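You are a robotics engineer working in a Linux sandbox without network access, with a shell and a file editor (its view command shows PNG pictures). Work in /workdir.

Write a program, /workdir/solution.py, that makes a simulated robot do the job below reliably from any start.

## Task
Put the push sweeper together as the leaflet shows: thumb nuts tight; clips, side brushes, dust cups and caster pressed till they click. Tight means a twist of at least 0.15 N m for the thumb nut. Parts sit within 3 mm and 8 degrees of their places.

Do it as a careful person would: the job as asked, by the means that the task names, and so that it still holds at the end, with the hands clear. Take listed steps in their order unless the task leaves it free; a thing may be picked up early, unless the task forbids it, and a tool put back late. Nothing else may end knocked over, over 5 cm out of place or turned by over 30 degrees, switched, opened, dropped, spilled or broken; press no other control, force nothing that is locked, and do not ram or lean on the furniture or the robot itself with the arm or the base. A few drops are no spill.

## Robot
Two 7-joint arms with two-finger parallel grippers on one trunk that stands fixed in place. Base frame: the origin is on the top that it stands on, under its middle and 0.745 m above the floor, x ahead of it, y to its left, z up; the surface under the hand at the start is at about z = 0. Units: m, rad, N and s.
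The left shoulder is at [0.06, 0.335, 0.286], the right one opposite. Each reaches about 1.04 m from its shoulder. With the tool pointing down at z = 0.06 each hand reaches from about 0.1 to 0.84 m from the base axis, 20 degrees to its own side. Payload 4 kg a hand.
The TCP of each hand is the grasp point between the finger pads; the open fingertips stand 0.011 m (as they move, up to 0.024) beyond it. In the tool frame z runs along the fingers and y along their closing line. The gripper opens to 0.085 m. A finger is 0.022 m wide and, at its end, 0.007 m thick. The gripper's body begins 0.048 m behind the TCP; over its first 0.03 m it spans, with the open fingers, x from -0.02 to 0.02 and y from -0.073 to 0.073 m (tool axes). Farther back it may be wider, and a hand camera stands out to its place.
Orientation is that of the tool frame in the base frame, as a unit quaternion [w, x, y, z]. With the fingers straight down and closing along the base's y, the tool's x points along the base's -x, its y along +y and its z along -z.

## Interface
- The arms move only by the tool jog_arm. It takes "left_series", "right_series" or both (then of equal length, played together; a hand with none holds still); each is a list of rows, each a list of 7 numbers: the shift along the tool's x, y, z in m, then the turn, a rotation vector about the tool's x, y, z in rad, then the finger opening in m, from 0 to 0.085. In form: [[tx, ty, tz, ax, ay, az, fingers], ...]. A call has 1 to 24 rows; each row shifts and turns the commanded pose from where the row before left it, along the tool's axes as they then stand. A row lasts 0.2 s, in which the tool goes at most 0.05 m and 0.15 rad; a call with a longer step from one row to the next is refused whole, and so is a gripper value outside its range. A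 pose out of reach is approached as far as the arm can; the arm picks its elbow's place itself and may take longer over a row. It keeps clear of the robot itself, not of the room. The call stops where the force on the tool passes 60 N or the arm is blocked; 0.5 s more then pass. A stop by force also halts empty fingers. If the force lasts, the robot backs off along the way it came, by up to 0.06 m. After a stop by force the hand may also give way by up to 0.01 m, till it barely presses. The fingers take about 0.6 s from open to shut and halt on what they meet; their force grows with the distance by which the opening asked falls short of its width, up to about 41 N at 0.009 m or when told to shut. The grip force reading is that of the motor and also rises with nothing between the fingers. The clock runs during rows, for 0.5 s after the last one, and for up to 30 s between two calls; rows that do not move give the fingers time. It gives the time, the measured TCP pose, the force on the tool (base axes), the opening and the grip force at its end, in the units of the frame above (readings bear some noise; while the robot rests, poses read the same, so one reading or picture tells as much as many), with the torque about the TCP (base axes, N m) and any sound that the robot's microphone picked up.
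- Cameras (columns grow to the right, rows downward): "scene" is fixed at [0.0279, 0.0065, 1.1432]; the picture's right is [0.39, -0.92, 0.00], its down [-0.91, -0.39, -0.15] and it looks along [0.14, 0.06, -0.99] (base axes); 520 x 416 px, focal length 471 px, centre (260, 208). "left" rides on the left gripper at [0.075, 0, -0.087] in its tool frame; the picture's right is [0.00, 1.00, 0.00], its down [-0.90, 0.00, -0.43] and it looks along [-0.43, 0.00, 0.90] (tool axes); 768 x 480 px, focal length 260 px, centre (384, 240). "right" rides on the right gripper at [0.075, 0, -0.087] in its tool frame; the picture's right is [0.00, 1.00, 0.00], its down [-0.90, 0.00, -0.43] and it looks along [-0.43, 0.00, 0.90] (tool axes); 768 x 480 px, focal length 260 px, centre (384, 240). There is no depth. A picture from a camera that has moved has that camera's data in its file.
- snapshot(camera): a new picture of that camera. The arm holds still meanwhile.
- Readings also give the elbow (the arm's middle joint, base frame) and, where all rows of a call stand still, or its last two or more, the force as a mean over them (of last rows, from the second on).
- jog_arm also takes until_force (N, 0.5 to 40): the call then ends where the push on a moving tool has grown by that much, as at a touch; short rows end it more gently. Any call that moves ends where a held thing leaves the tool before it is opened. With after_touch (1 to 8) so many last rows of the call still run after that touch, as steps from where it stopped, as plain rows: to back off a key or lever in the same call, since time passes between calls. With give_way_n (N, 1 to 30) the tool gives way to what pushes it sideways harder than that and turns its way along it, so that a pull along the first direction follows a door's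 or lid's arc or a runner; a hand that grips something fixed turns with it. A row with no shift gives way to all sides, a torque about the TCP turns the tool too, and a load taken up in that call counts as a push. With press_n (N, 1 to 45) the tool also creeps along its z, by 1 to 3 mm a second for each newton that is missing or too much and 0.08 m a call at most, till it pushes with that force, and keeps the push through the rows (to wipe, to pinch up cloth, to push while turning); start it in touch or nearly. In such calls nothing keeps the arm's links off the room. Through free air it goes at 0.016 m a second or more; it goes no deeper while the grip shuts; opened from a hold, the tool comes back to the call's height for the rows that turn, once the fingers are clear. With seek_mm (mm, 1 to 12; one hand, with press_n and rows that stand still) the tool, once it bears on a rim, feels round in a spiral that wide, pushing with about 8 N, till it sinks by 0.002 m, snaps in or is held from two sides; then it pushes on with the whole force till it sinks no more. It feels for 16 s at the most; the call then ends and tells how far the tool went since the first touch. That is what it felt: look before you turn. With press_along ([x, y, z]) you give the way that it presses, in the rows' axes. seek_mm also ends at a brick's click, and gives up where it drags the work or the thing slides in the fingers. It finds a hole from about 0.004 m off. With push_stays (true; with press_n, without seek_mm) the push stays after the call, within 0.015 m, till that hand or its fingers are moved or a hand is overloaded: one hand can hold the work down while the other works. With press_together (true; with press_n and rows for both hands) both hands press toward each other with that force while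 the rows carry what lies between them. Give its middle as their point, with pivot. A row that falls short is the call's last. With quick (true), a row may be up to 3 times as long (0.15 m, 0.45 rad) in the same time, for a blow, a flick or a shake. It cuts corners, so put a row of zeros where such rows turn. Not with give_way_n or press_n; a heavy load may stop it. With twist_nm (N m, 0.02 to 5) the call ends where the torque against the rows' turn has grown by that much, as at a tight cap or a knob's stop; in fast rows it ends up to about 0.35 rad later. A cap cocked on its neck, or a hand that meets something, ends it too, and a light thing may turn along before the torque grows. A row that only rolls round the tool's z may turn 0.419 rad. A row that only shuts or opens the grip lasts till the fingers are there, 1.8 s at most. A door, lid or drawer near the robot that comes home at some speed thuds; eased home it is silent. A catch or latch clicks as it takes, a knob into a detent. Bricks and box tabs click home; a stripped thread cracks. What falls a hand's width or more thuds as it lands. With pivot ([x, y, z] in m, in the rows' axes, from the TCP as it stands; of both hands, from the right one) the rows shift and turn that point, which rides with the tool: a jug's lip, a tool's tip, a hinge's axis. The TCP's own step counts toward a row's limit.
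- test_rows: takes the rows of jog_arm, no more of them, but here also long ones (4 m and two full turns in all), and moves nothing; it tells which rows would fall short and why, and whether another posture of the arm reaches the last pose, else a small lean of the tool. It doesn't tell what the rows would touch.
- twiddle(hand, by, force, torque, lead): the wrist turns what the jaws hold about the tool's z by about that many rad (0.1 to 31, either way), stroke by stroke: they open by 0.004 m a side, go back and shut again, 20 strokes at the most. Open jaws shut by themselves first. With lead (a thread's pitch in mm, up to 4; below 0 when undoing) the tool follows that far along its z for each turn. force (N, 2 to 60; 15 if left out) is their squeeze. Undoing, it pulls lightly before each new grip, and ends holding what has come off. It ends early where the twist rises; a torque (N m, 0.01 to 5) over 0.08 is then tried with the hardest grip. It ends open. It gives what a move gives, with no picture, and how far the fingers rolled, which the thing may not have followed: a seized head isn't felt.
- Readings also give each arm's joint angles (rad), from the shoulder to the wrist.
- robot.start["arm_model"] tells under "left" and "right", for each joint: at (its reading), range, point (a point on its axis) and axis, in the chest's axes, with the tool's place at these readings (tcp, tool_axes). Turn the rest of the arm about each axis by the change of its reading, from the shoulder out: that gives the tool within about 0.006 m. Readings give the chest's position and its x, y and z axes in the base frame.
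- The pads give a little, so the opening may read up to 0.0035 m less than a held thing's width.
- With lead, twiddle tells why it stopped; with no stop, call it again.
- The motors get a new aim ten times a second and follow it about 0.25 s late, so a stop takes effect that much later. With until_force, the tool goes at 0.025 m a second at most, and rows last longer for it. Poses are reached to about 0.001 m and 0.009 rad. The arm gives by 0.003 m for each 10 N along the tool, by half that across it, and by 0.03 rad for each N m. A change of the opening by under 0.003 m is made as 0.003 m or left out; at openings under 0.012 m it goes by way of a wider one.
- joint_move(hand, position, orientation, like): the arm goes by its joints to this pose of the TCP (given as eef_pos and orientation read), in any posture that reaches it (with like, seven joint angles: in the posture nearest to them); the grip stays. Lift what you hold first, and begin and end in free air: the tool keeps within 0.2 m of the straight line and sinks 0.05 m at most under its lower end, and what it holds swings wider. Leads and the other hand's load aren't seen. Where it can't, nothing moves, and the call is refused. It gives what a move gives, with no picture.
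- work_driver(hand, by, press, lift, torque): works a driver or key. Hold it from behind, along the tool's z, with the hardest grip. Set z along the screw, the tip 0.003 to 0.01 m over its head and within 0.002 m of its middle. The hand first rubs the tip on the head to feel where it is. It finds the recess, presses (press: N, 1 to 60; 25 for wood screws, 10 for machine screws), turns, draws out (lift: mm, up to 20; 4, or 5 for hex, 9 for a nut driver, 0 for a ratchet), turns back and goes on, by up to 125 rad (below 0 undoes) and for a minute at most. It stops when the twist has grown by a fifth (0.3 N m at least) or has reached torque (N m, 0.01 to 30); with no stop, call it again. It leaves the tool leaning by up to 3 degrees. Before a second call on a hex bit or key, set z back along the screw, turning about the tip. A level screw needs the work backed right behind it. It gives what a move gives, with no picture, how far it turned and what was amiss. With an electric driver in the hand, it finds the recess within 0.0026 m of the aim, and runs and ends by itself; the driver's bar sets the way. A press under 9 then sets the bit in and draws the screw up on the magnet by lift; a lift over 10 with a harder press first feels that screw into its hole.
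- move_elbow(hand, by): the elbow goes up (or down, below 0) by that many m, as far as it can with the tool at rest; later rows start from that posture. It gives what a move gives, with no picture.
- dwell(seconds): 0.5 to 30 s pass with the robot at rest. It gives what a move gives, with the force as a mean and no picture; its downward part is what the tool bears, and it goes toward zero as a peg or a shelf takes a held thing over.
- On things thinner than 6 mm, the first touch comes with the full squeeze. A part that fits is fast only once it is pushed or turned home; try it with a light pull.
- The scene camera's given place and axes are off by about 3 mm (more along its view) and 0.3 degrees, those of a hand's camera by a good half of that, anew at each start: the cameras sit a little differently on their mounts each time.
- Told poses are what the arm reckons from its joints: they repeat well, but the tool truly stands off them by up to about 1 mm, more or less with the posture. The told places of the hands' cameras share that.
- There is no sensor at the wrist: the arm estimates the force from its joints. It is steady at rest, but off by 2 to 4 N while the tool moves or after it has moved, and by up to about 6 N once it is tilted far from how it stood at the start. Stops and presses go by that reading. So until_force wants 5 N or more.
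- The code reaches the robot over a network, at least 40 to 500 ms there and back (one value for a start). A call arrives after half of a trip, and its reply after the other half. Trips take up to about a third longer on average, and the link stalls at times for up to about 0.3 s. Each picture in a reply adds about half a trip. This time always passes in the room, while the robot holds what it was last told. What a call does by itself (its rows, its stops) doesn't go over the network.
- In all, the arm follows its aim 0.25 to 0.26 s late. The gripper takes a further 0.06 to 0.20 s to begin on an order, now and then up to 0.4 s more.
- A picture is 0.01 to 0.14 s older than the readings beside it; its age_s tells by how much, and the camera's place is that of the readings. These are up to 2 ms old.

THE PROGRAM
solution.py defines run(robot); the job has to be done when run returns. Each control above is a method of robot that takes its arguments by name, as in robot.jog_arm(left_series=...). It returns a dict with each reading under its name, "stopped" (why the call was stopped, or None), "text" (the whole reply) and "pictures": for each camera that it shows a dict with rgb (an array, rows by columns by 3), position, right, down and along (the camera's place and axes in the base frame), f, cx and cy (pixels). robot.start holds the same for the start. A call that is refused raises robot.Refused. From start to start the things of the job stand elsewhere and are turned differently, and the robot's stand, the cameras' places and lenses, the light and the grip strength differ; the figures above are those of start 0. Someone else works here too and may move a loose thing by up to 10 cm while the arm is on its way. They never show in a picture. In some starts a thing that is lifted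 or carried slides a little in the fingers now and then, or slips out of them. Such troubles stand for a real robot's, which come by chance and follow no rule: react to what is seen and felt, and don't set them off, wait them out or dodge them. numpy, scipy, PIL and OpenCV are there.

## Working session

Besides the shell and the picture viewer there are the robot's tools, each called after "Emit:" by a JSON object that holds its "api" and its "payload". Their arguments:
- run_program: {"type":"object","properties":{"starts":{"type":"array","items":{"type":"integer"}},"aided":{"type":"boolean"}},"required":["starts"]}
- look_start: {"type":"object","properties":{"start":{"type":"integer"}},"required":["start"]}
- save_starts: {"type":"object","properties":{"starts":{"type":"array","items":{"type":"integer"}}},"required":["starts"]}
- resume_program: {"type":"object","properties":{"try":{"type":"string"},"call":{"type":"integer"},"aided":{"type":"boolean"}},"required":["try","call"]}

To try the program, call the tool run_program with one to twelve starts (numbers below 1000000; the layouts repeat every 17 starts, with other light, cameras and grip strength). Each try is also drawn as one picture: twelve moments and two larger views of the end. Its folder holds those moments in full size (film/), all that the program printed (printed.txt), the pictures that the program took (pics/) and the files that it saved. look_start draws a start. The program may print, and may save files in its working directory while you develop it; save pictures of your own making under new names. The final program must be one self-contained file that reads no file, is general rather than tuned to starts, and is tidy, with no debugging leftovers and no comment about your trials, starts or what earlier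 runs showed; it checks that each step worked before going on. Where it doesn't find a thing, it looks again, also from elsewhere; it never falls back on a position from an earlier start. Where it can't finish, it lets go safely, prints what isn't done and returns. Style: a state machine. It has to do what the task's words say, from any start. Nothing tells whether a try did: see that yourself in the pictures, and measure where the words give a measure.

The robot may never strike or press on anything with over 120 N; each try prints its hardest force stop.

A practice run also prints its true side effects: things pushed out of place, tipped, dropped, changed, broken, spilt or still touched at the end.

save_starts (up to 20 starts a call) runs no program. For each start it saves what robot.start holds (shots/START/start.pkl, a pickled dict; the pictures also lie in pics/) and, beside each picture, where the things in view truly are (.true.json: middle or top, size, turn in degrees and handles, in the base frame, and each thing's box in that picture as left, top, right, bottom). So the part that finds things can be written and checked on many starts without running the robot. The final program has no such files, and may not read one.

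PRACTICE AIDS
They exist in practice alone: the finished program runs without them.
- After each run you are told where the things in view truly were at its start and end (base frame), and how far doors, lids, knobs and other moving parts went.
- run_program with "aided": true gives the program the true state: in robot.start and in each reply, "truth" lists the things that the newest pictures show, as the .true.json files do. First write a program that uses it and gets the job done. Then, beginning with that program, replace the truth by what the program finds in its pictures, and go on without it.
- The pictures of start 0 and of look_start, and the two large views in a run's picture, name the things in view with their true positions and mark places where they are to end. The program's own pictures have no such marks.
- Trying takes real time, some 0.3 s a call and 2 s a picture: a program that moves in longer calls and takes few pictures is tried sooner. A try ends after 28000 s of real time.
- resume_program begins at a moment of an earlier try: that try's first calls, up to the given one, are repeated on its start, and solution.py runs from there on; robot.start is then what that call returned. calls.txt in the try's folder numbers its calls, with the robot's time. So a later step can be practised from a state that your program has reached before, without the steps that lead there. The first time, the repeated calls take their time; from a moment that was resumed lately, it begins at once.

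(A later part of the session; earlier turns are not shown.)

```bash
cd /workdir; cat src/d_robot.py src/e_views.py
```

```text
# ---------------------------------------------------------------- the robot's body

FULL_OPEN = 0.085
CAMERA = pose((0.075, 0, -0.0874), turn(EY * -0.4445) @ turn(EZ * math.pi / 2))
FOCAL, PICTURE_SIZE = 260.0, np.array([768, 480])
POLE = Thing(Shape([rod(50, 0, 90, sides=12), box(-110, 70, -34, 34, 86, 122),
                    prism(circle(22, sides=8), 100, 700, top=circle(22, -145, sides=8)),
                    box(-220, 20, -110, 110, 700, 950)]), np.eye(4))
HAND_BULK = Shape([box(-22, 22, -76, 76, -105, 26), box(-60, 100, -55, 55, -190, -80)])


def tip_reach(opening):
    """How far the fingertips stand beyond the TCP; they swing on links 57.5 mm long."""
    return math.sqrt(0.0575 ** 2 - (opening / 2 - 0.0057) ** 2) - 0.033


@lru_cache(maxsize=None)
def hand_shape(opening_mm):
    """The gripper as its camera sees it, in the tool's frame."""
    half, tip = opening_mm / 2, tip_reach(opening_mm * MM) / MM
    links = np.float32([(half + 1, tip - 38), (half + 15, tip - 37), (half + 32, tip - 46),
                        (70, -80), (70, -105), (5, -105), (5, -75)])
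    solids = [box(-17, 17, -32, 32, -105, -54), rod(39, -160, -100, sides=12)]
    for s in (1, -1):
        solids += [box(-11, 11, s * half, s * (half + 7.5), tip - 38, tip),
                   box(-9, 9, s * (half + 7), s * (half + 13), tip - 45, tip - 6.5),
                   prism(cv2.convexHull(links)[:, 0] * (s, 1), -19.5, 19.5, 0)]
    return Shape(solids)


@lru_cache(maxsize=None)
def hand_beads(opening_mm):
    """Balls (x, y, z, radius) that fill the gripper, in the tool's frame."""
    half, tip = opening_mm / 2, tip_reach(opening_mm * MM) / MM
    finger = [(x, half + y, tip - 0.5, 0.5) for x in (-10.5, -3.5, 3.5, 10.5) for y in (0.5, 7)]
    finger += [(x, half + 3.75, tip - z, 3.75) for x in (-7.5, 0, 7.5) for z in (4, 11, 18, 26)]
    finger += [(x, half + y, tip - z, r) for x in (-4.5, 4.5) for y, z, r in ((9, 10, 4), (11, 20, 7))]
    finger += [(0, half + 14, tip - 33, 12), (0, half + 17, tip - 48, 18), (0, 50, -62, 22), (0, 50, -88, 22)]
    body = [(0, 0, -72, 20), (0, 0, -95, 30), (0, 0, -122, 42), (-42, 0, -103, 28), (79, 10, -99, 23), (79, -10, -99, 23),
            (52, 22, -152, 36), (52, -22, -152, 36)]
    return np.vstack([finger, np.multiply(finger, (1, -1, 1, 1)), body]) * MM


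@lru_cache(maxsize=None)
def link_shape(length_mm, radius_mm):
    return Shape([rod(radius_mm, -0.8 * radius_mm, length_mm + 0.8 * radius_mm, sides=10)])


def link(start, end, radius_mm):
    return Thing(link_shape(round(norm(end - start) / 0.01) * 10, radius_mm), pose(start, aligning(EZ, end - start)))


class Chain:
    """One arm's kinematics, from the model that the robot gives."""

    # the joints between which balls are strung, the share of the way for each ball, their radius
    LIMBS = ((1, 3, (0.3, 0.47, 0.65, 0.82, 1), 0.066), (3, 5, (0.2, 0.4, 0.6, 0.8), 0.056),
             (5, 6, (0, 0.4, 0.75), 0.05))
    UPPER_BEADS, LIMB_BEADS = 5, 12

    def __init__(self, start, side):
        model, chest = start["arm_model"][side], np.array(start["chest position"])
        self.zero, self.limits = np.array(model["at"]), np.array(model["range"])
        self.points, self.axes = np.array(model["point"]) + chest, unit(np.array(model["axis"]))
        self.tool = pose(model["tcp"] + chest, Rotation.from_matrix(np.transpose(model["tool_axes"])).as_matrix())
        points, tools = self.forward(np.zeros((1, 7)))
        self.shoulder = np.r_[points[0, 0, :2], points[0, 1, 2]]
        self.upper, self.fore, self.hand = np.diff([*points[0, [1, 3, 5], 2], tools[0, 2, 3]])
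        turned = [self.forward(np.eye(7)[[k]] * 0.1)[1][0] @ inverse(tools[0]) for k in range(7)]
        self.senses = np.sign([turn_of(frame).sum() for frame in turned])

    def forward(self, postures):
        """The joints' places and the tool's frame for each row of joint angles."""
        axes, place = np.eye(3)[None], np.zeros((len(postures), 3))
        points = []
        for point, axis, angles in zip(self.points, self.axes, (postures - self.zero).T):
            points.append(axes @ point + place)
            axes = axes @ Rotation.from_rotvec(angles[:, None] * axis).as_matrix()
            place = points[-1] - axes @ point
        frames = np.tile(np.eye(4), (len(postures), 1, 1))
        frames[:, :3, :3], frames[:, :3, 3] = axes, place
        return np.stack(points, 1), frames @ self.tool

    def solve(self, tools):
        """Joint angles with the elbow straight up, and how far (rad) they are inside the joints' ranges."""
        wrist = tools[:, :3, 3] - self.hand * tools[:, :3, 2] - self.shoulder
        out, heading = norm(wrist[:, :2]), np.arctan2(wrist[:, 1], wrist[:, 0])
        bend = (out ** 2 + wrist[:, 2] ** 2 - self.upper ** 2 - self.fore ** 2) / (2 * self.upper * self.fore)
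        elbow = np.arccos(np.clip(bend, -1, 1))
        lift = np.arctan2(out, wrist[:, 2]) - np.arctan2(self.fore * np.sin(elbow),
                                                         self.upper + self.fore * np.cos(elbow))
        forearm = Rotation.from_euler("ZY", np.c_[heading, lift + elbow]).as_matrix()
        rest = forearm.transpose(0, 2, 1) @ tools[:, :3, :3] @ turn(EZ * math.pi)
        sign = np.where(rest[:, 0, 2] < 0, -1, 1)
        postures = np.c_[heading, lift, 0 * lift, elbow, np.arctan2(sign * rest[:, 1, 2], sign * rest[:, 0, 2]),
                         sign * np.arccos(np.clip(rest[:, 2, 2], -1, 1)),
                         np.arctan2(sign * rest[:, 2, 1], -sign * rest[:, 2, 0])] * self.senses
        slack = np.minimum(postures - self.limits[:, 0], self.limits[:, 1] - postures)
        slack[:, 3] = np.minimum(slack[:, 3], elbow - 0.25)
        slack[:, 6] -= 0.1
        return postures, np.minimum(slack.min(1), 3 * (out - 0.12))

    def beads(self, postures, opening):
        """The centres (posture, ball, xyz) and the radii of balls that fill the arm and its hand."""
        points, tools = self.forward(postures)
        hand = hand_beads(round(opening / MM))
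        centres = [points[:, [a]] + (points[:, [b]] - points[:, [a]]) * np.reshape(shares, (1, -1, 1))
                   for a, b, shares, _ in self.LIMBS]
        centres.append(hand[:, :3] @ tools[:, :3, :3].transpose(0, 2, 1) + tools[:, None, :3, 3])
        radii = [radius for _, _, shares, radius in self.LIMBS for _ in shares]
        return np.concatenate(centres, 1), np.r_[radii, hand[:, 3]]

    def column(self):
        return link(self.shoulder * (1, 1, 0), self.shoulder, 52)

    def raised_arm(self):
        return link(self.shoulder, self.shoulder + EZ * self.upper, 85)

    def limbs(self, posture):
        points = self.forward(posture[None])[0][0]
        return [link(points[1], points[3], 68), link(points[3], points[5], 60), link(points[5], points[6], 50)]


# ---------------------------------------------------------------- pictures, and fitting shapes to them

SWEEP_REACH = 30


class Viewpoint:
    """A hand camera's place, with the things that block its sight."""

    def __init__(self, frame, blockers):
        self.frame, self.blockers = frame, blockers
        self.focal, self.middle = FOCAL, PICTURE_SIZE / 2 - 0.5

    @property
    def eye(self):
        return self.frame[:3, 3]

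    def project(self, points):
        local = apply(inverse(self.frame), points)
        return local[..., :2] / np.maximum(local[..., 2:], 0.01) * self.focal + self.middle

    def on_level(self, pixels, level):
        """Where the rays through these pixels meet a level plane."""
        rays = np.insert((pixels - self.middle) / self.focal, 2, 1, -1) @ self.frame[:3, :3].T
        return self.eye + rays * (level - self.eye[2]) / np.minimum(rays[..., 2:], -0.05)

    def shows(self, points, others=(), grow=1.5 * MM):
        pixels = self.project(points)
        ahead = (points - self.eye) @ self.frame[:3, 2] > 0.02
        result = ahead & ((pixels > 3) & (pixels < PICTURE_SIZE - 4)).all(1)
        for things, margin in ((self.blockers, grow), (others, -0.1 * MM)):
            for thing in things:
                result[result] = ~thing.hides(self.eye, points[result], margin)
        return result


class View(Viewpoint):
    """A picture, with its colours taken relative to the grey of the table."""

    def __init__(self, picture, mount, blockers):
        axes = Rotation.from_matrix(np.c_[picture["right"], picture["down"], picture["along"]]).as_matrix()
        self.told = pose(picture["position"], axes)
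        super().__init__(self.told @ mount, blockers)
        self.focal, self.middle = picture["f"], np.array([picture["cx"], picture["cy"]]) - 0.5
        image = cv2.GaussianBlur(picture["rgb"].astype(np.float32), (0, 0), 0.6)
        self.image = image / self.grey_of(image)
        soft = np.log(cv2.GaussianBlur(self.image, (0, 0), 1) + 0.15)
        self.tint = soft[..., [0, 2]] - soft[..., [1]]
        self.light = 0.4 + 0.6 * cv2.GaussianBlur(self.image.mean(2), (0, 0), 6)
        self.grain = np.median(norm(np.diff(self.image[:240], axis=1)))
        self.edge_maps = None

    @staticmethod
    def grey_of(image):
        pixels = cv2.resize(image, None, fx=0.125, fy=0.125, interpolation=cv2.INTER_AREA).reshape(-1, 3) + 1
        pixels = pixels[pixels.sum(1) > 0.5 * np.percentile(pixels.sum(1), 80)]
        grey = np.ones(3, np.float32)
        for spread in (0.35, 0.2, 0.12):
            tint = np.ptp(np.log(pixels / grey), axis=1)
            grey = np.median(pixels[tint <= max(spread, np.percentile(tint, 10))], 0)
        return grey

    def sample(self, layer, pixels):
        column, row = np.clip(np.round(pixels), 0, PICTURE_SIZE - 1).astype(int).T
        return layer[row.T, column.T]

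    def strength(self, slope, light):
        """0 for a change of colour that may be grain, up to 1 for a clear edge."""
        return np.clip((slope - 1.2 * self.grain) / (0.11 * light), 0, 1)

    def edges_across(self, pixels, normals, reach):
        """Steps along each pixel's normal, and at each step: the strength of an edge there and its finer offset."""
        steps = np.arange(-reach - 1, reach + 1.01, 0.5)
        profile = 0
        for aside in (-1, 0, 1):
            line = (pixels + aside * normals[:, ::-1] * (1, -1))[:, None] + normals[:, None] * steps[:, None]
            profile = profile + cv2.remap(self.image, line.astype(np.float32), None, cv2.INTER_LINEAR,
                                          borderMode=cv2.BORDER_REPLICATE) / 3
        slope = norm(profile[:, 2:] - profile[:, :-2])
        strength = self.strength(slope, self.sample(self.light, pixels)[:, None])[:, 1:-1]
        before, here, after = slope[:, :-2], slope[:, 1:-1], slope[:, 2:]
        finer = np.clip(0.25 * (before - after) / np.minimum(before - 2 * here + after, -1e-6), -0.5, 0.5)
        return steps[2:-2], strength * ((here > before) & (here >= after)), finer

    def nearest_edges(self, pixels, normals, reach):
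        """How far along its normal each pixel has to go to an edge, and that edge's strength."""
        steps, strength, finer = self.edges_across(pixels, normals, reach)
        best = np.arange(len(pixels)), np.argmax(strength * np.exp(-1.4 * (steps / reach) ** 2), 1)
        return steps[best[1]] + finer[best], strength[best]

    def edges_facing(self):
        """Maps of the edges' strength, one for each of eight directions of their normal."""
        if self.edge_maps is None:
            right, down = (cv2.Sobel(self.image, -1, *order, scale=1 / 8) for order in ((1, 0), (0, 1)))
            slopes = [norm(right * math.cos(a) + down * math.sin(a)) for a in np.arange(8) * math.pi / 8]
            maps = [self.strength(slopes[k] - slopes[k - 4], 2 * self.light) for k in range(8)]
            self.edge_maps = np.array([np.pad(cv2.GaussianBlur(np.float32(m), (0, 0), 0.7), SWEEP_REACH) for m in maps])
        return self.edge_maps


class Outline:
    """The points on a thing's edges that a view shows."""

    def __init__(self, view, thing, others=(), most=2500):
        self.view, shape = view, thing.shape
        facing = shape.in_sight(apply(inverse(thing.frame), view.eye))
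        facing = facing[::1 + len(facing) // most]
        chosen = facing[view.shows(apply(thing.frame, shape.points[facing]), others)]
        self.share = len(chosen) / max(len(facing), 1)
        self.points, self.steps = shape.points[chosen], shape.tangents[chosen] * shape.lengths[chosen, None]

    def __len__(self):
        return len(self.points)

    def drawn(self, frame):
        """Pixels, normals and the lengths of edge (px) that they stand for."""
        pixels = self.view.project(apply(frame, self.points))
        along = (self.view.project(apply(frame, self.points + 0.1 * self.steps)) - pixels) * 10
        return pixels, unit(along)[:, ::-1] * (1, -1), np.minimum(norm(along), 4)

    def rates(self, frame, normals, about):
        """How fast the points move along their normals (px), for shifts and for turns about a point."""
        points = apply(frame, self.points)
        local = apply(inverse(self.view.frame), points)
        pull = np.c_[normals, -np.sum(normals * local[:, :2], 1) / local[:, 2]] * self.view.focal / local[:, 2:]
        pull = pull @ self.view.frame[:3, :3].T
        return np.c_[pull, np.cross(points - about, pull)]

    def misfit(self, frame, reach, about):
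        """Gaps to the picture's edges (px), their weights and their rates."""
        pixels, normals, lengths = self.drawn(frame)
        gaps, strength = self.view.nearest_edges(pixels, normals, reach)
        return gaps, strength * lengths / 3, self.rates(frame, normals, about)

    def search(self, thing, spans, axes=np.eye(3)):
        """Tries a whole grid of small shifts and turns, within spans along and about these axes."""
        if len(self) < 8:
            return thing.frame
        basis = np.kron(np.eye(2), axes)
        pixels, normals, lengths = self.drawn(thing.frame)
        rates = self.rates(thing.frame, normals, thing.centre) @ basis
        counts = np.minimum(np.round(spans * np.sqrt(np.mean(rates ** 2, 0)) / 0.7), 10).astype(int)
        moves = np.stack(np.meshgrid(*[np.arange(-n, n + 1) / max(n, 1) for n in counts]), -1).reshape(-1, 6)
        some = slice(None, None, 1 + len(self) // 500)
        offsets = np.float32(rates[some] * spans) @ np.float32(moves.T)
        reach = int(min(np.abs(offsets).max(), 40)) + 2
        strength = np.float32(self.view.edges_across(pixels[some], normals[some], reach)[1])
        strength = cv2.GaussianBlur(strength, (9, 1), 1.8)
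        steps = np.clip(np.round(2 * (offsets + reach)).astype(np.int32), 0, 4 * reach)
        scores = lengths[some] @ np.take_along_axis(strength, steps, 1) * (1 - 0.04 * np.sum(moves ** 2, 1))
        return nudged(thing.frame, basis @ (moves[scores.argmax()] * spans), thing.centre)

    def fit(self, thing, free, axes=np.eye(3), reaches=(4, 3, 2, 2)):
        """Moves the thing onto the picture's edges, within a leeway along and about these axes."""
        frame, about = thing.frame, thing.centre
        basis, moved = np.kron(np.eye(2), axes), np.zeros(6)
        for reach in reaches if len(self) >= 8 else ():
            gaps, weights, rates = self.misfit(frame, reach, about)
            moved = moved + robust_step(gaps, weights, rates @ basis, free ** -2, moved, 0.3 * reach)
            frame = nudged(thing.frame, basis @ moved, about)
        return frame

    def agreement(self, frame):
        """The share of the outline that lies on edges of the picture."""
        if len(self) < 8:
            return 0.0
        pixels, normals, lengths = self.drawn(frame)
        gaps, strength = self.view.nearest_edges(pixels, normals, 2)
        return float(lengths @ (strength * np.exp(-0.5 * (gaps / 0.8) ** 2)) / lengths.sum())


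def robust_step(gaps, weights, rates, stiffness, so_far, scale):
    """The step that closes the gaps, disregarding odd ones, against springs that pull back to the first guess."""
    step = np.zeros(rates.shape[1])
    for _ in range(5):
        trust = weights / (1 + ((gaps - rates @ step) / scale) ** 2) ** 2
        step = np.linalg.solve(rates.T @ (rates * trust[:, None]) + np.diag(stiffness),
                               rates.T @ (trust * gaps) - stiffness * so_far)
    return step


def leeway(shifts_mm, turns_deg):
    return np.r_[np.multiply(shifts_mm, MM), np.multiply(turns_deg, DEG)] + 1e-7


ON_TABLE = leeway((20, 20, 0), (0, 0, 20))
UNCALIBRATED = leeway((20, 20, 4), (0.6, 0.6, 20))


def fit(view, thing, free=ON_TABLE, axes=np.eye(3), others=()):
    """A thing's frame, fitted to the picture, and how well it agrees with it."""
    outline = Outline(view, thing, others)
    frame = outline.fit(thing, free, axes)
    return frame, outline.agreement(frame)


def refit(view, thing, spans, free, axes=np.eye(3), others=()):
    """Like fit, for a thing that may be off by as much as the spans."""
    outline = Outline(view, thing, others)
    starts = thing, thing.at(outline.search(thing, spans, axes))
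    frames = [outline.fit(start, free, axes, (3, 2, 2, 2)) for start in starts]
    return max(((frame, outline.agreement(frame)) for frame in frames), key=lambda result: result[1])


def sweep(view, thing, yaws, reach, others=()):
    """Turns a thing on the table and slides it over the picture by up to reach px; gives its best frame."""
    maps, centre = view.edges_facing(), thing.centre
    span = np.arange(-reach, reach + 1, 1 + reach // 10)
    shifts = np.stack(np.meshgrid(span, span), -1).reshape(-1, 2)
    strides = np.array([1, maps.shape[2]])
    best, best_frame, outline, outline_yaw = -1, thing.frame, None, math.inf
    for yaw in yaws:
        frame = nudged(thing.frame, np.r_[0, 0, 0, 0, 0, yaw], centre)
        if abs(yaw - outline_yaw) > 20 * DEG:
            outline, outline_yaw = Outline(view, thing.at(frame), others, 300), yaw
        if len(outline) < 8:
            continue
        pixels, normals, lengths = outline.drawn(frame)
        facing = np.round(np.arctan2(normals[:, 1], normals[:, 0]) * 8 / math.pi).astype(int) % 8
        spots = (np.clip(np.round(pixels).astype(int), 0, PICTURE_SIZE - 1) + SWEEP_REACH) @ strides + facing * maps[0].size
        scores = np.float32(lengths / lengths.sum()) @ maps.take(spots[:, None] + shifts @ strides)
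        if scores.max() > best:
            best = scores.max()
            best_frame = shifted(frame, view.on_level(view.project(centre) + shifts[scores.argmax()], centre[2]) - centre)
    return best_frame


def calibrate(views, shell, mount):
    """Finds a camera's seat on its hand, from views of the shell that are turned differently."""
    about = shell.centre
    matrix = np.diag(np.r_[leeway((20, 20, 0.3), (0.15, 0.15, 10)), leeway((3, 3, 3), (0.4, 0.4, 0.4))] ** -2)
    vector, agreements = np.zeros(12), []
    for view in views:
        guess = sweep(view, shell, np.arange(-2, 2.1) * DEG, 9)
        frame, agreement = max((fit(view, shell.at(shifted(guess, (view.eye - about) * share)), UNCALIBRATED)
                                for share in (-0.015, 0, 0.015)), key=lambda result: result[1])
        gaps, weights, rates = Outline(view, shell.at(frame)).misfit(frame, 2, about)
        weights = weights / (1 + (gaps / 0.6) ** 2) ** 2 * (agreement > 0.35)
        gaps = gaps + rates @ np.r_[shell.at(frame).centre - about, turn_of(frame @ inverse(shell.frame))]
        about_eye, axes = rates[:, 3:] + np.cross(about - view.eye, rates[:, :3]), view.frame[:3, :3]
        rates = np.c_[rates, -rates[:, :3] @ axes, -about_eye @ axes]
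        matrix, vector = matrix + rates.T @ (rates * weights[:, None]), vector + rates.T @ (weights * gaps)
    step = np.linalg.solve(matrix, vector)
    frame, mount = nudged(shell.frame, step[:6], about), mount @ nudged(np.eye(4), step[6:], np.zeros(3))
    for view in views:
        view.frame = view.told @ mount
        agreements.append(Outline(view, shell.at(frame)).agreement(frame))
    return mount, flat_pose(*frame[:2, 3], yaw_of(frame)), min(agreements)


# ---------------------------------------------------------------- finding the shell and the leaflet

def table_grid(step):
    return np.mgrid[-0.4:0.9:step, -0.95:0.95:step, 0:1].reshape(3, -1).T, np.mgrid[-0.4:0.9:step, -0.95:0.95:step].shape[1:]


def find_shell(views):
    """The shell's frame and its agreement, from the teal that the views show on the table."""
    step = 0.006
    cells, size = table_grid(step)
    cells[:, 2] = 0.012
    votes = np.zeros(len(cells), np.float32)
    for view in views:
        shown = np.flatnonzero(view.shows(cells))
        red, blue = view.sample(view.tint, view.project(cells[shown])).T
        votes[shown] += np.where((red < -0.25) & (blue > red + 0.15) & (blue < 0.15), 1, -1)
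    votes = np.sign(votes).reshape(size)
    around = np.mgrid[-33:34, -33:34].reshape(2, -1).T * step
    best = -math.inf
    for yaw in np.arange(0, 180, 4) * DEG:
        beyond = (np.abs(around @ turn(EZ * yaw)[:2, :2]) - (0.095, 0.137)).max(1).reshape(67, 67)
        scores = cv2.filter2D(votes, -1, np.float32((beyond < 0) * 2.0 - (beyond < 0.025)))
        if scores.max() > best:
            best, guess = scores.max(), flat_pose(*cells[scores.argmax(), :2], yaw)
    view = max(views, key=lambda v: v.shows(apply(guess, SHELL.points[::20])).sum())
    trials = [sweep(view, Thing(SHELL, guess @ spun(EZ * flip)), np.arange(-6, 7, 1.5) * DEG, 9) for flip in (0, math.pi)]
    return max((fit(view, Thing(SHELL, frame)) for frame in trials), key=lambda result: result[1])


def find_leaflet(views, shell):
    """The leaflet's frame and how well its drawings are seen there; it stands somewhere beyond the shell."""
    inked = [(s + ds, y + dy, 0) for s, y in LEAFLET_DRAWINGS for ds in (-8, 8) for dy in (-16, 0, 16)]
    blank = [(s, y, 0) for s in (9, 97, 169, 262, 290) for y in range(-200, 201, 40)]
    blank += [(s, y, 0) for s in (45, 133, 218) for y in (-250, -210, 210, 250)]
    spots = apply(LEAFLET_FACE, np.array(inked + blank) * MM)
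    worth = np.r_[np.ones(len(inked)), np.full(len(blank), -len(inked) / len(blank))]
    colours = []
    for view in views:
        colourful = np.clip((norm(view.tint) - 0.1) / 0.1, 0, 1)
        pixels = np.mgrid[0:PICTURE_SIZE[1]:4, 0:PICTURE_SIZE[0]:4].reshape(2, -1)[::-1].T
        rays = np.insert((pixels - view.middle) / view.focal, 2, 1, 1)
        clear = view.shows(apply(view.frame, 0.25 * rays)).reshape(PICTURE_SIZE[::-1] // 4)
        clear = cv2.resize(clear.astype(np.float32), tuple(PICTURE_SIZE))
        colours.append((cv2.GaussianBlur(colourful, (0, 0), 2) - 0.4) * clear)

    def scores(places, yaw):
        points = places[:, None] + spots @ turn(EZ * yaw).T
        return sum(view.sample(colour, view.project(points)) for view, colour in zip(views, colours)) @ worth

    heading = math.atan2(*shell[1::-1, 3]) if shell[:2, 0] @ shell[:2, 3] < 0 else yaw_of(shell)
    frame = flat_pose(*shell[:2, 3], heading) @ pose((0.27, 0, 0))
    for (depth, width, sway), step in (((0.15, 0.3, 36), 0.015), ((0.02, 0.02, 6), 0.004)):
        places = apply(frame, np.mgrid[-depth:depth:step, -width:width:step, 0:1].reshape(3, -1).T)
        yaws = yaw_of(frame) + np.linspace(-sway, sway, 13) * DEG
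        table = np.array([scores(places, yaw) for yaw in yaws])
        k, j = np.unravel_index(table.argmax(), table.shape)
        frame = flat_pose(*places[j, :2], yaws[k])
    return frame, table.max() / len(inked)
```

```bash
cd /workdir; cat src/f_kinds.py src/g_finder.py
```

```text
# ---------------------------------------------------------------- the kinds of part

def both_sides(x, y, z):
    return [pose(np.array([x, side * y, z]) * MM) for side in (1, -1)]


def in_the_middle(x, z):
    return [pose(np.array([x, 0, z]) * MM)]


def spins_about(axis, degrees):
    return np.array([spun(axis * angle * DEG) for angle in degrees])


ROUND = spins_about(EZ, range(0, 360, 15))
END_FOR_END = spins_about(EZ, (0, 180))
ONE_WAY = spins_about(EZ, (0,))
ROLLING = np.vstack([spins_about(EY, range(-50, 51, 10)) @ spin for spin in END_FOR_END])
UPRIGHT, OVERTURNED = (0, 0, -1), (0, 0, 1)
GEAR_DOWNS = (UPRIGHT, (1, 0, 0.55), OVERTURNED)
TILTS = (0, 10, -10, 20, -20, 30, -30, 45, -45, 60, -60)


def grasps_on(width, level, tilts=TILTS, spots=(0,), yaws=(90,)):
    """The tool's frames in a part's frame: the pads reach down to a level (mm) and close across y, turned by a yaw."""
    frames = []
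    for yaw, spot, tilt in itertools.product(yaws, spots, np.multiply(tilts, DEG)):
        aside = np.clip(15 * math.sin(tilt), -10, 10)
        touch = pose(np.array([spot, 0, level + abs(math.sin(tilt)) * (11 - abs(aside))]) * MM, turn(EY * tilt) @ DOWN)
        frames.append(spun(EZ * yaw * DEG) @ touch @ pose((aside * MM, 0, -tip_reach(width * MM))))
    return np.array(frames)


@dataclass(eq=False)
class Kind:
    """How a part looks, how it is held, and where and how it goes into the shell."""
    name: str
    shape: Shape
    places: list                # its frames in the finished shell
    tint: tuple                 # log of red and of blue over green
    shade: tuple                # the range of the log of its brightness over the table's
    period: float               # the turn about its z after which it looks the same
    downs: tuple                # the directions in its frame on which it can rest, the usual one first
    width: float                # between the pads
    grasps: np.ndarray
    spins: np.ndarray           # the turns of it that make no difference to its place
    entry: float                # how far above its place it first meets the shell
    clicks: bool = False
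    perch: float = None         # the height of its frame on the stand that it comes on
    stand: Shape = None
    rests: list = field(init=False)

    def __post_init__(self):
        facets = ConvexHull(self.shape.corners).equations
        self.rests = [pose((0, 0, self.perch))] if self.perch else []
        for down in self.downs:
            *normal, offset = facets[np.argmax(facets[:, :3] @ unit(np.array(down, float)))]
            self.rests.append(pose((0, 0, -offset), aligning(np.array(normal), -EZ)))

    @property
    def likenesses(self):
        """The turns about its z after which it looks the same."""
        return spins_about(EZ, np.arange(0, 359, self.period / DEG or 2))

    @property
    def is_grey(self):
        return norm(np.array(self.tint)) < 0.2


@dataclass(eq=False)
class Part(Thing):
    kind: Kind
    fitted: bool = False
    seen_from: float = math.inf
    score: float = 0.0


SMALL_GEAR = Kind(
    "small gear", gear_shape(12, 9.8), both_sides(6, 90, 11), (0.01, -0.02), (-0.45, 0.45), 30 * DEG, GEAR_DOWNS,
    14 * MM, grasps_on(14, 10), ROUND, 16 * MM)
MIDDLE_GEAR = Kind(
    "middle gear", gear_shape(14, 11.8), both_sides(28.4, 76, 11), (0.19, -0.7), (-1, 0.3), math.tau / 14, GEAR_DOWNS,
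    14 * MM, grasps_on(14, 10), ROUND, 16 * MM)
LARGE_GEAR = Kind(
    "large gear", gear_shape(20, 17.7, 38), both_sides(61.1, 86.5, 11), (-0.24, 0.43), (-1.2, 0.2), 18 * DEG,
    GEAR_DOWNS[:2], 14 * MM, grasps_on(14, 10), ROUND, 16 * MM)
COMB = Kind(
    "comb", comb_shape(), in_the_middle(15.75, 4.2), (-0.35, -0.34), (-1.4, 0), 180 * DEG, (UPRIGHT, (1, 0, 0)),
    10 * MM, grasps_on(10, 6), END_FOR_END, 16 * MM)
ROLLER = Kind(
    "roller", roller_shape(), in_the_middle(-19, 31.1), (0.23, 0.47), (-1, 0.2), 180 * DEG, (UPRIGHT,),
    43 * MM, grasps_on(43, -5, TILTS[:7], (-30, 30)), ROLLING, 9 * MM, perch=0.033,
    stand=Shape([box(-28, 28, -85, 85, 0, 12)]))
WHEEL = Kind(
    "wheel", wheel_shape(), both_sides(-19, 112.25, 31.1), (0.01, 0.03), (-1.8, -0.45), 180 * DEG,
    (UPRIGHT, (0, 1, -0.4)), 14 * MM, grasps_on(14, 9, (0,), yaws=(0,)), ROLLING, 32 * MM,
    perch=0.033, stand=Shape([box(-28, 28, -28, 28, 0, 7)]))
CLIP = Kind(
    "clip", clip_shape(), both_sides(-19, 85.5, 29), (0.52, -0.48), (-0.9, 0.4), 180 * DEG,
    (UPRIGHT, OVERTURNED, (1, 0, 0), (0, 1, 0)), 26.6 * MM, grasps_on(26.6, 5), END_FOR_END, 8.2 * MM, clicks=True)
COVER = Kind(
    "cover", cover_shape(), in_the_middle(61.1, 31.5), (0.01, -0.01), (0.15, 0.9), 180 * DEG, (UPRIGHT,),
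    46 * MM, grasps_on(46, -2, TILTS[:9]), END_FOR_END, 17.5 * MM, perch=0.01,
    stand=Shape([box(-32, 32, -70, 70, 0, 3)]))
NUT = Kind(
    "thumb nut", nut_shape(), both_sides(61.1, 27, 37.5), (0, 0.03), (-1.8, -0.3), 0, (UPRIGHT, (1, 0, 0)),
    25.2 * MM, grasps_on(25.2, 3), ROUND, 8.2 * MM)
BRUSH = Kind(
    "side brush", brush_shape(), both_sides(61.1, 86.5, 39), (0.83, -0.02), (-1.3, 0.2), 120 * DEG,
    (UPRIGHT, OVERTURNED), 27.8 * MM, grasps_on(27.8, 3, spots=(-7, 7)), ROUND, 10 * MM, clicks=True)
CASTER = Kind(
    "caster", caster_shape(), in_the_middle(-69, 30), (0, 0.01), (-0.7, 0.15), 0, ((1, 0, 0), UPRIGHT),
    22 * MM, grasps_on(22, 2), ROUND, 9 * MM, clicks=True)
CUP = Kind(
    "dust cup", cup_shape(), both_sides(-68.9, 64.45, 4.2), (-0.05, 0.06), (-0.7, 0.5), 360 * DEG,
    (UPRIGHT, (1, 0, 0), (-1, 0, 0), OVERTURNED), 40 * MM, grasps_on(40, 26, spots=(-9, 9), yaws=(90, -90)), ONE_WAY,
    16 * MM, clicks=True)
KINDS = (SMALL_GEAR, MIDDLE_GEAR, LARGE_GEAR, COMB, ROLLER, WHEEL, CLIP, COVER, NUT, BRUSH, CASTER, CUP)


# ---------------------------------------------------------------- finding the parts

def disc(radius):
    return cv2.getStructuringElement(cv2.MORPH_ELLIPSE, (2 * radius + 1,) * 2)


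class Finder:
    """Picks the loose parts out of one view: blobs of their colour give guesses, their edges decide."""

    def __init__(self, view, others):
        self.view, self.others = view, others
        pixels = np.mgrid[2:PICTURE_SIZE[1]:4, 2:PICTURE_SIZE[0]:4].reshape(2, -1)[::-1].T
        ground = view.on_level(pixels, 0.005)
        near = norm(ground - view.eye) < min(0.65, 2.4 * view.eye[2])
        clear = (view.shows(ground, others, 3 * MM) & near).reshape(PICTURE_SIZE[::-1] // 4)
        self.clear = cv2.resize(np.uint8(clear), tuple(PICTURE_SIZE), interpolation=cv2.INTER_NEAREST) > 0
        self.free = self.clear.copy()
        bright = cv2.GaussianBlur(view.image.mean(2), (0, 0), 0.7)
        coarse = np.uint8(np.clip(bright[2::4, 2::4] * 110, 1, 255))
        coarse[~clear] = (np.indices(clear.shape).sum(0) % 2 * 255)[~clear]
        table = cv2.medianBlur(coarse, 2 * int(0.02 * view.focal / view.eye[2]) + 1)
        self.shade = np.log((bright + 0.02) * 110 / np.maximum(cv2.resize(table, tuple(PICTURE_SIZE)), 10))
        detail = cv2.GaussianBlur(self.shade, (0, 0), 0.8) - cv2.GaussianBlur(self.shade, (0, 0), 2.5)
        self.busy = np.abs(detail) > 0.035 + 0.5 * view.grain
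        self.colourful, self.hue = norm(view.tint) > 0.19, np.arctan2(view.tint[..., 1], view.tint[..., 0])
        self.paints = {kind: self.paint_of(kind) for kind in KINDS}

    def paint_of(self, kind):
        """The pixels that may belong to such a part."""
        if not kind.is_grey:
            return self.colourful & (np.abs(self.hue - math.atan2(*kind.tint[::-1])) < 16 * DEG)
        if kind is CUP:
            soft = cv2.GaussianBlur(self.view.tint, (0, 0), 1.5)
            return ~self.colourful & (soft[..., 1] - soft[..., 0] > 0.06)
        if kind in (SMALL_GEAR, CASTER):
            return ~self.colourful & (cv2.morphologyEx(np.uint8(self.busy), cv2.MORPH_CLOSE, disc(3)) > 0)
        return ~self.colourful & (self.shade > kind.shade[0]) & (self.shade < kind.shade[1])

    def areas_of(self, thing):
        """A window of the picture round a thing, with the pixels of the whole thing and of its main solid."""
        outlines = [cv2.convexHull(np.int32(np.round(self.view.project(apply(thing.frame, solid.corners)))))[:, 0]
                    for solid in thing.shape.solids]
        low = np.clip(np.vstack(outlines).min(0) - 9, 0, PICTURE_SIZE - 1)
        high = np.clip(np.vstack(outlines).max(0) + 10, low + 1, PICTURE_SIZE)
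        whole, main = np.zeros((2, *(high - low)[::-1]), np.uint8)
        cv2.fillConvexPoly(main, outlines[0] - low, 1)
        for outline in outlines:
            cv2.fillConvexPoly(whole, outline - low, 1)
        return np.s_[low[1]:high[1], low[0]:high[0]], whole, main

    def guesses(self, kind):
        """Such a part, set down on each blob that has about its size."""
        paint = cv2.morphologyEx(np.uint8(self.paints[kind] & self.free), cv2.MORPH_OPEN, disc(1))
        _, _, stats, middles = cv2.connectedComponentsWithStats(paint)
        size = np.sort(np.ptp(kind.shape.solids[0].corners if kind is BRUSH else kind.shape.corners, axis=0))
        found = []
        for area, middle in zip(stats[1:, cv2.CC_STAT_AREA], middles[1:]):
            place = self.view.on_level(middle, apply(kind.rests[0], kind.shape.centre)[2])
            scale = self.view.focal / ((place - self.view.eye) @ self.view.frame[:3, 2])
            if 0.3 * size[0] * size[2] < area / scale ** 2 < 3.5 * size[1] * size[2]:
                found.append((area / scale ** 2, middle, int(np.clip(0.3 * size[2] * scale, 6, 30))))
        return [guess[1:] for guess in sorted(found, key=lambda guess: -guess[0])[:10]]

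    def judged(self, part):
        """The part, fitted to the picture and given a score from 0 to 1."""
        view, kind = self.view, part.kind
        outline = Outline(view, part, self.others, 400)
        frame = outline.fit(part, ON_TABLE, reaches=(3, 2, 2))
        part = replace(part, frame=frame, seen_from=float(norm(part.centre - view.eye)), score=0.0)
        window, whole, main = self.areas_of(part)
        inside = (cv2.erode(main if kind is BRUSH else whole, disc(1)) > 0) & self.clear[window]
        ring = (cv2.dilate(whole, disc(8)) > cv2.dilate(whole, disc(4))) & self.free[window]
        if inside.sum() < 30 or ring.sum() < 30 or outline.share < 0.75:
            return part
        shade, tint = np.median(self.shade[window][inside]), np.median(view.tint[window][inside], 0)
        paint = self.paints[kind][window]
        crowding = (self.busy[window] | paint if kind.is_grey and kind is not CUP else paint)[ring].mean()
        part.score = outline.agreement(frame) * (1 - max(0, crowding - 0.15) * (0.5 if kind.perch else 1))
        part.score *= np.clip(1 + 4 * min(shade - kind.shade[0], kind.shade[1] - shade), 0, 1)
        if kind.is_grey:
            part.score *= np.clip(2 - norm(tint - kind.tint) / 0.07, 0, 1)
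        else:
            part.score *= min(1, paint[inside].mean() / 0.75, norm(tint) / norm(np.array(kind.tint)) / 0.6)
        return part

    def best_at(self, kind, middle, reach):
        """The way in which such a part lies at this pixel, if it does."""
        best = None
        for order, rest in enumerate(kind.rests):
            part = Part(kind.shape, rest, kind)
            part.frame = shifted(rest, self.view.on_level(middle, part.centre[2]) - part.centre)
            period = kind.period if rest[2, 2] > 0.99 else math.tau
            yaws = np.arange(0, period + 1e-3, np.clip(2.5 * MM / kind.shape.radius, 2 * DEG, period / 4 + 1e-2))
            part = self.judged(part.at(sweep(self.view, part, yaws, reach, self.others)))
            part.score *= 0.93 if order else 1
            if best is None or part.score > best.score:
                best = part
            if not 0.2 < best.score < 0.7:
                break
        return best

    def shows_plainly(self, part):
        """Whether the part could not have been missed, if it still lay there."""
        if norm(part.centre - self.view.eye) > max(0.35, part.seen_from):
            return False
        return self.view.shows(part.corners[::5], self.others).all() and self.view.sample(self.clear, self.view.project(part.centre))

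    def parts(self, known=()):
        """All the parts that the view shows; those that are known are tried first where they lay."""
        found = []

        def accept(candidates, least):
            for part in sorted(candidates, key=lambda p: -p.score):
                window, whole, _ = self.areas_of(part)
                if part.score > least and self.free[window][(whole > 0) & self.clear[window]].mean() > 0.5:
                    found.append(part)
                    self.free[window][cv2.dilate(whole, disc(3)) > 0] = False

        accept([self.judged(part) for part in known if self.view.shows(part.centre[None], self.others)[0]], 0.72)
        for kinds in ([k for k in KINDS if not k.is_grey], (COVER, CUP), (WHEEL,), (NUT, SMALL_GEAR, CASTER)):
            accept([self.best_at(kind, *guess) for kind in kinds for guess in self.guesses(kind)], 0.35)
        return found
```

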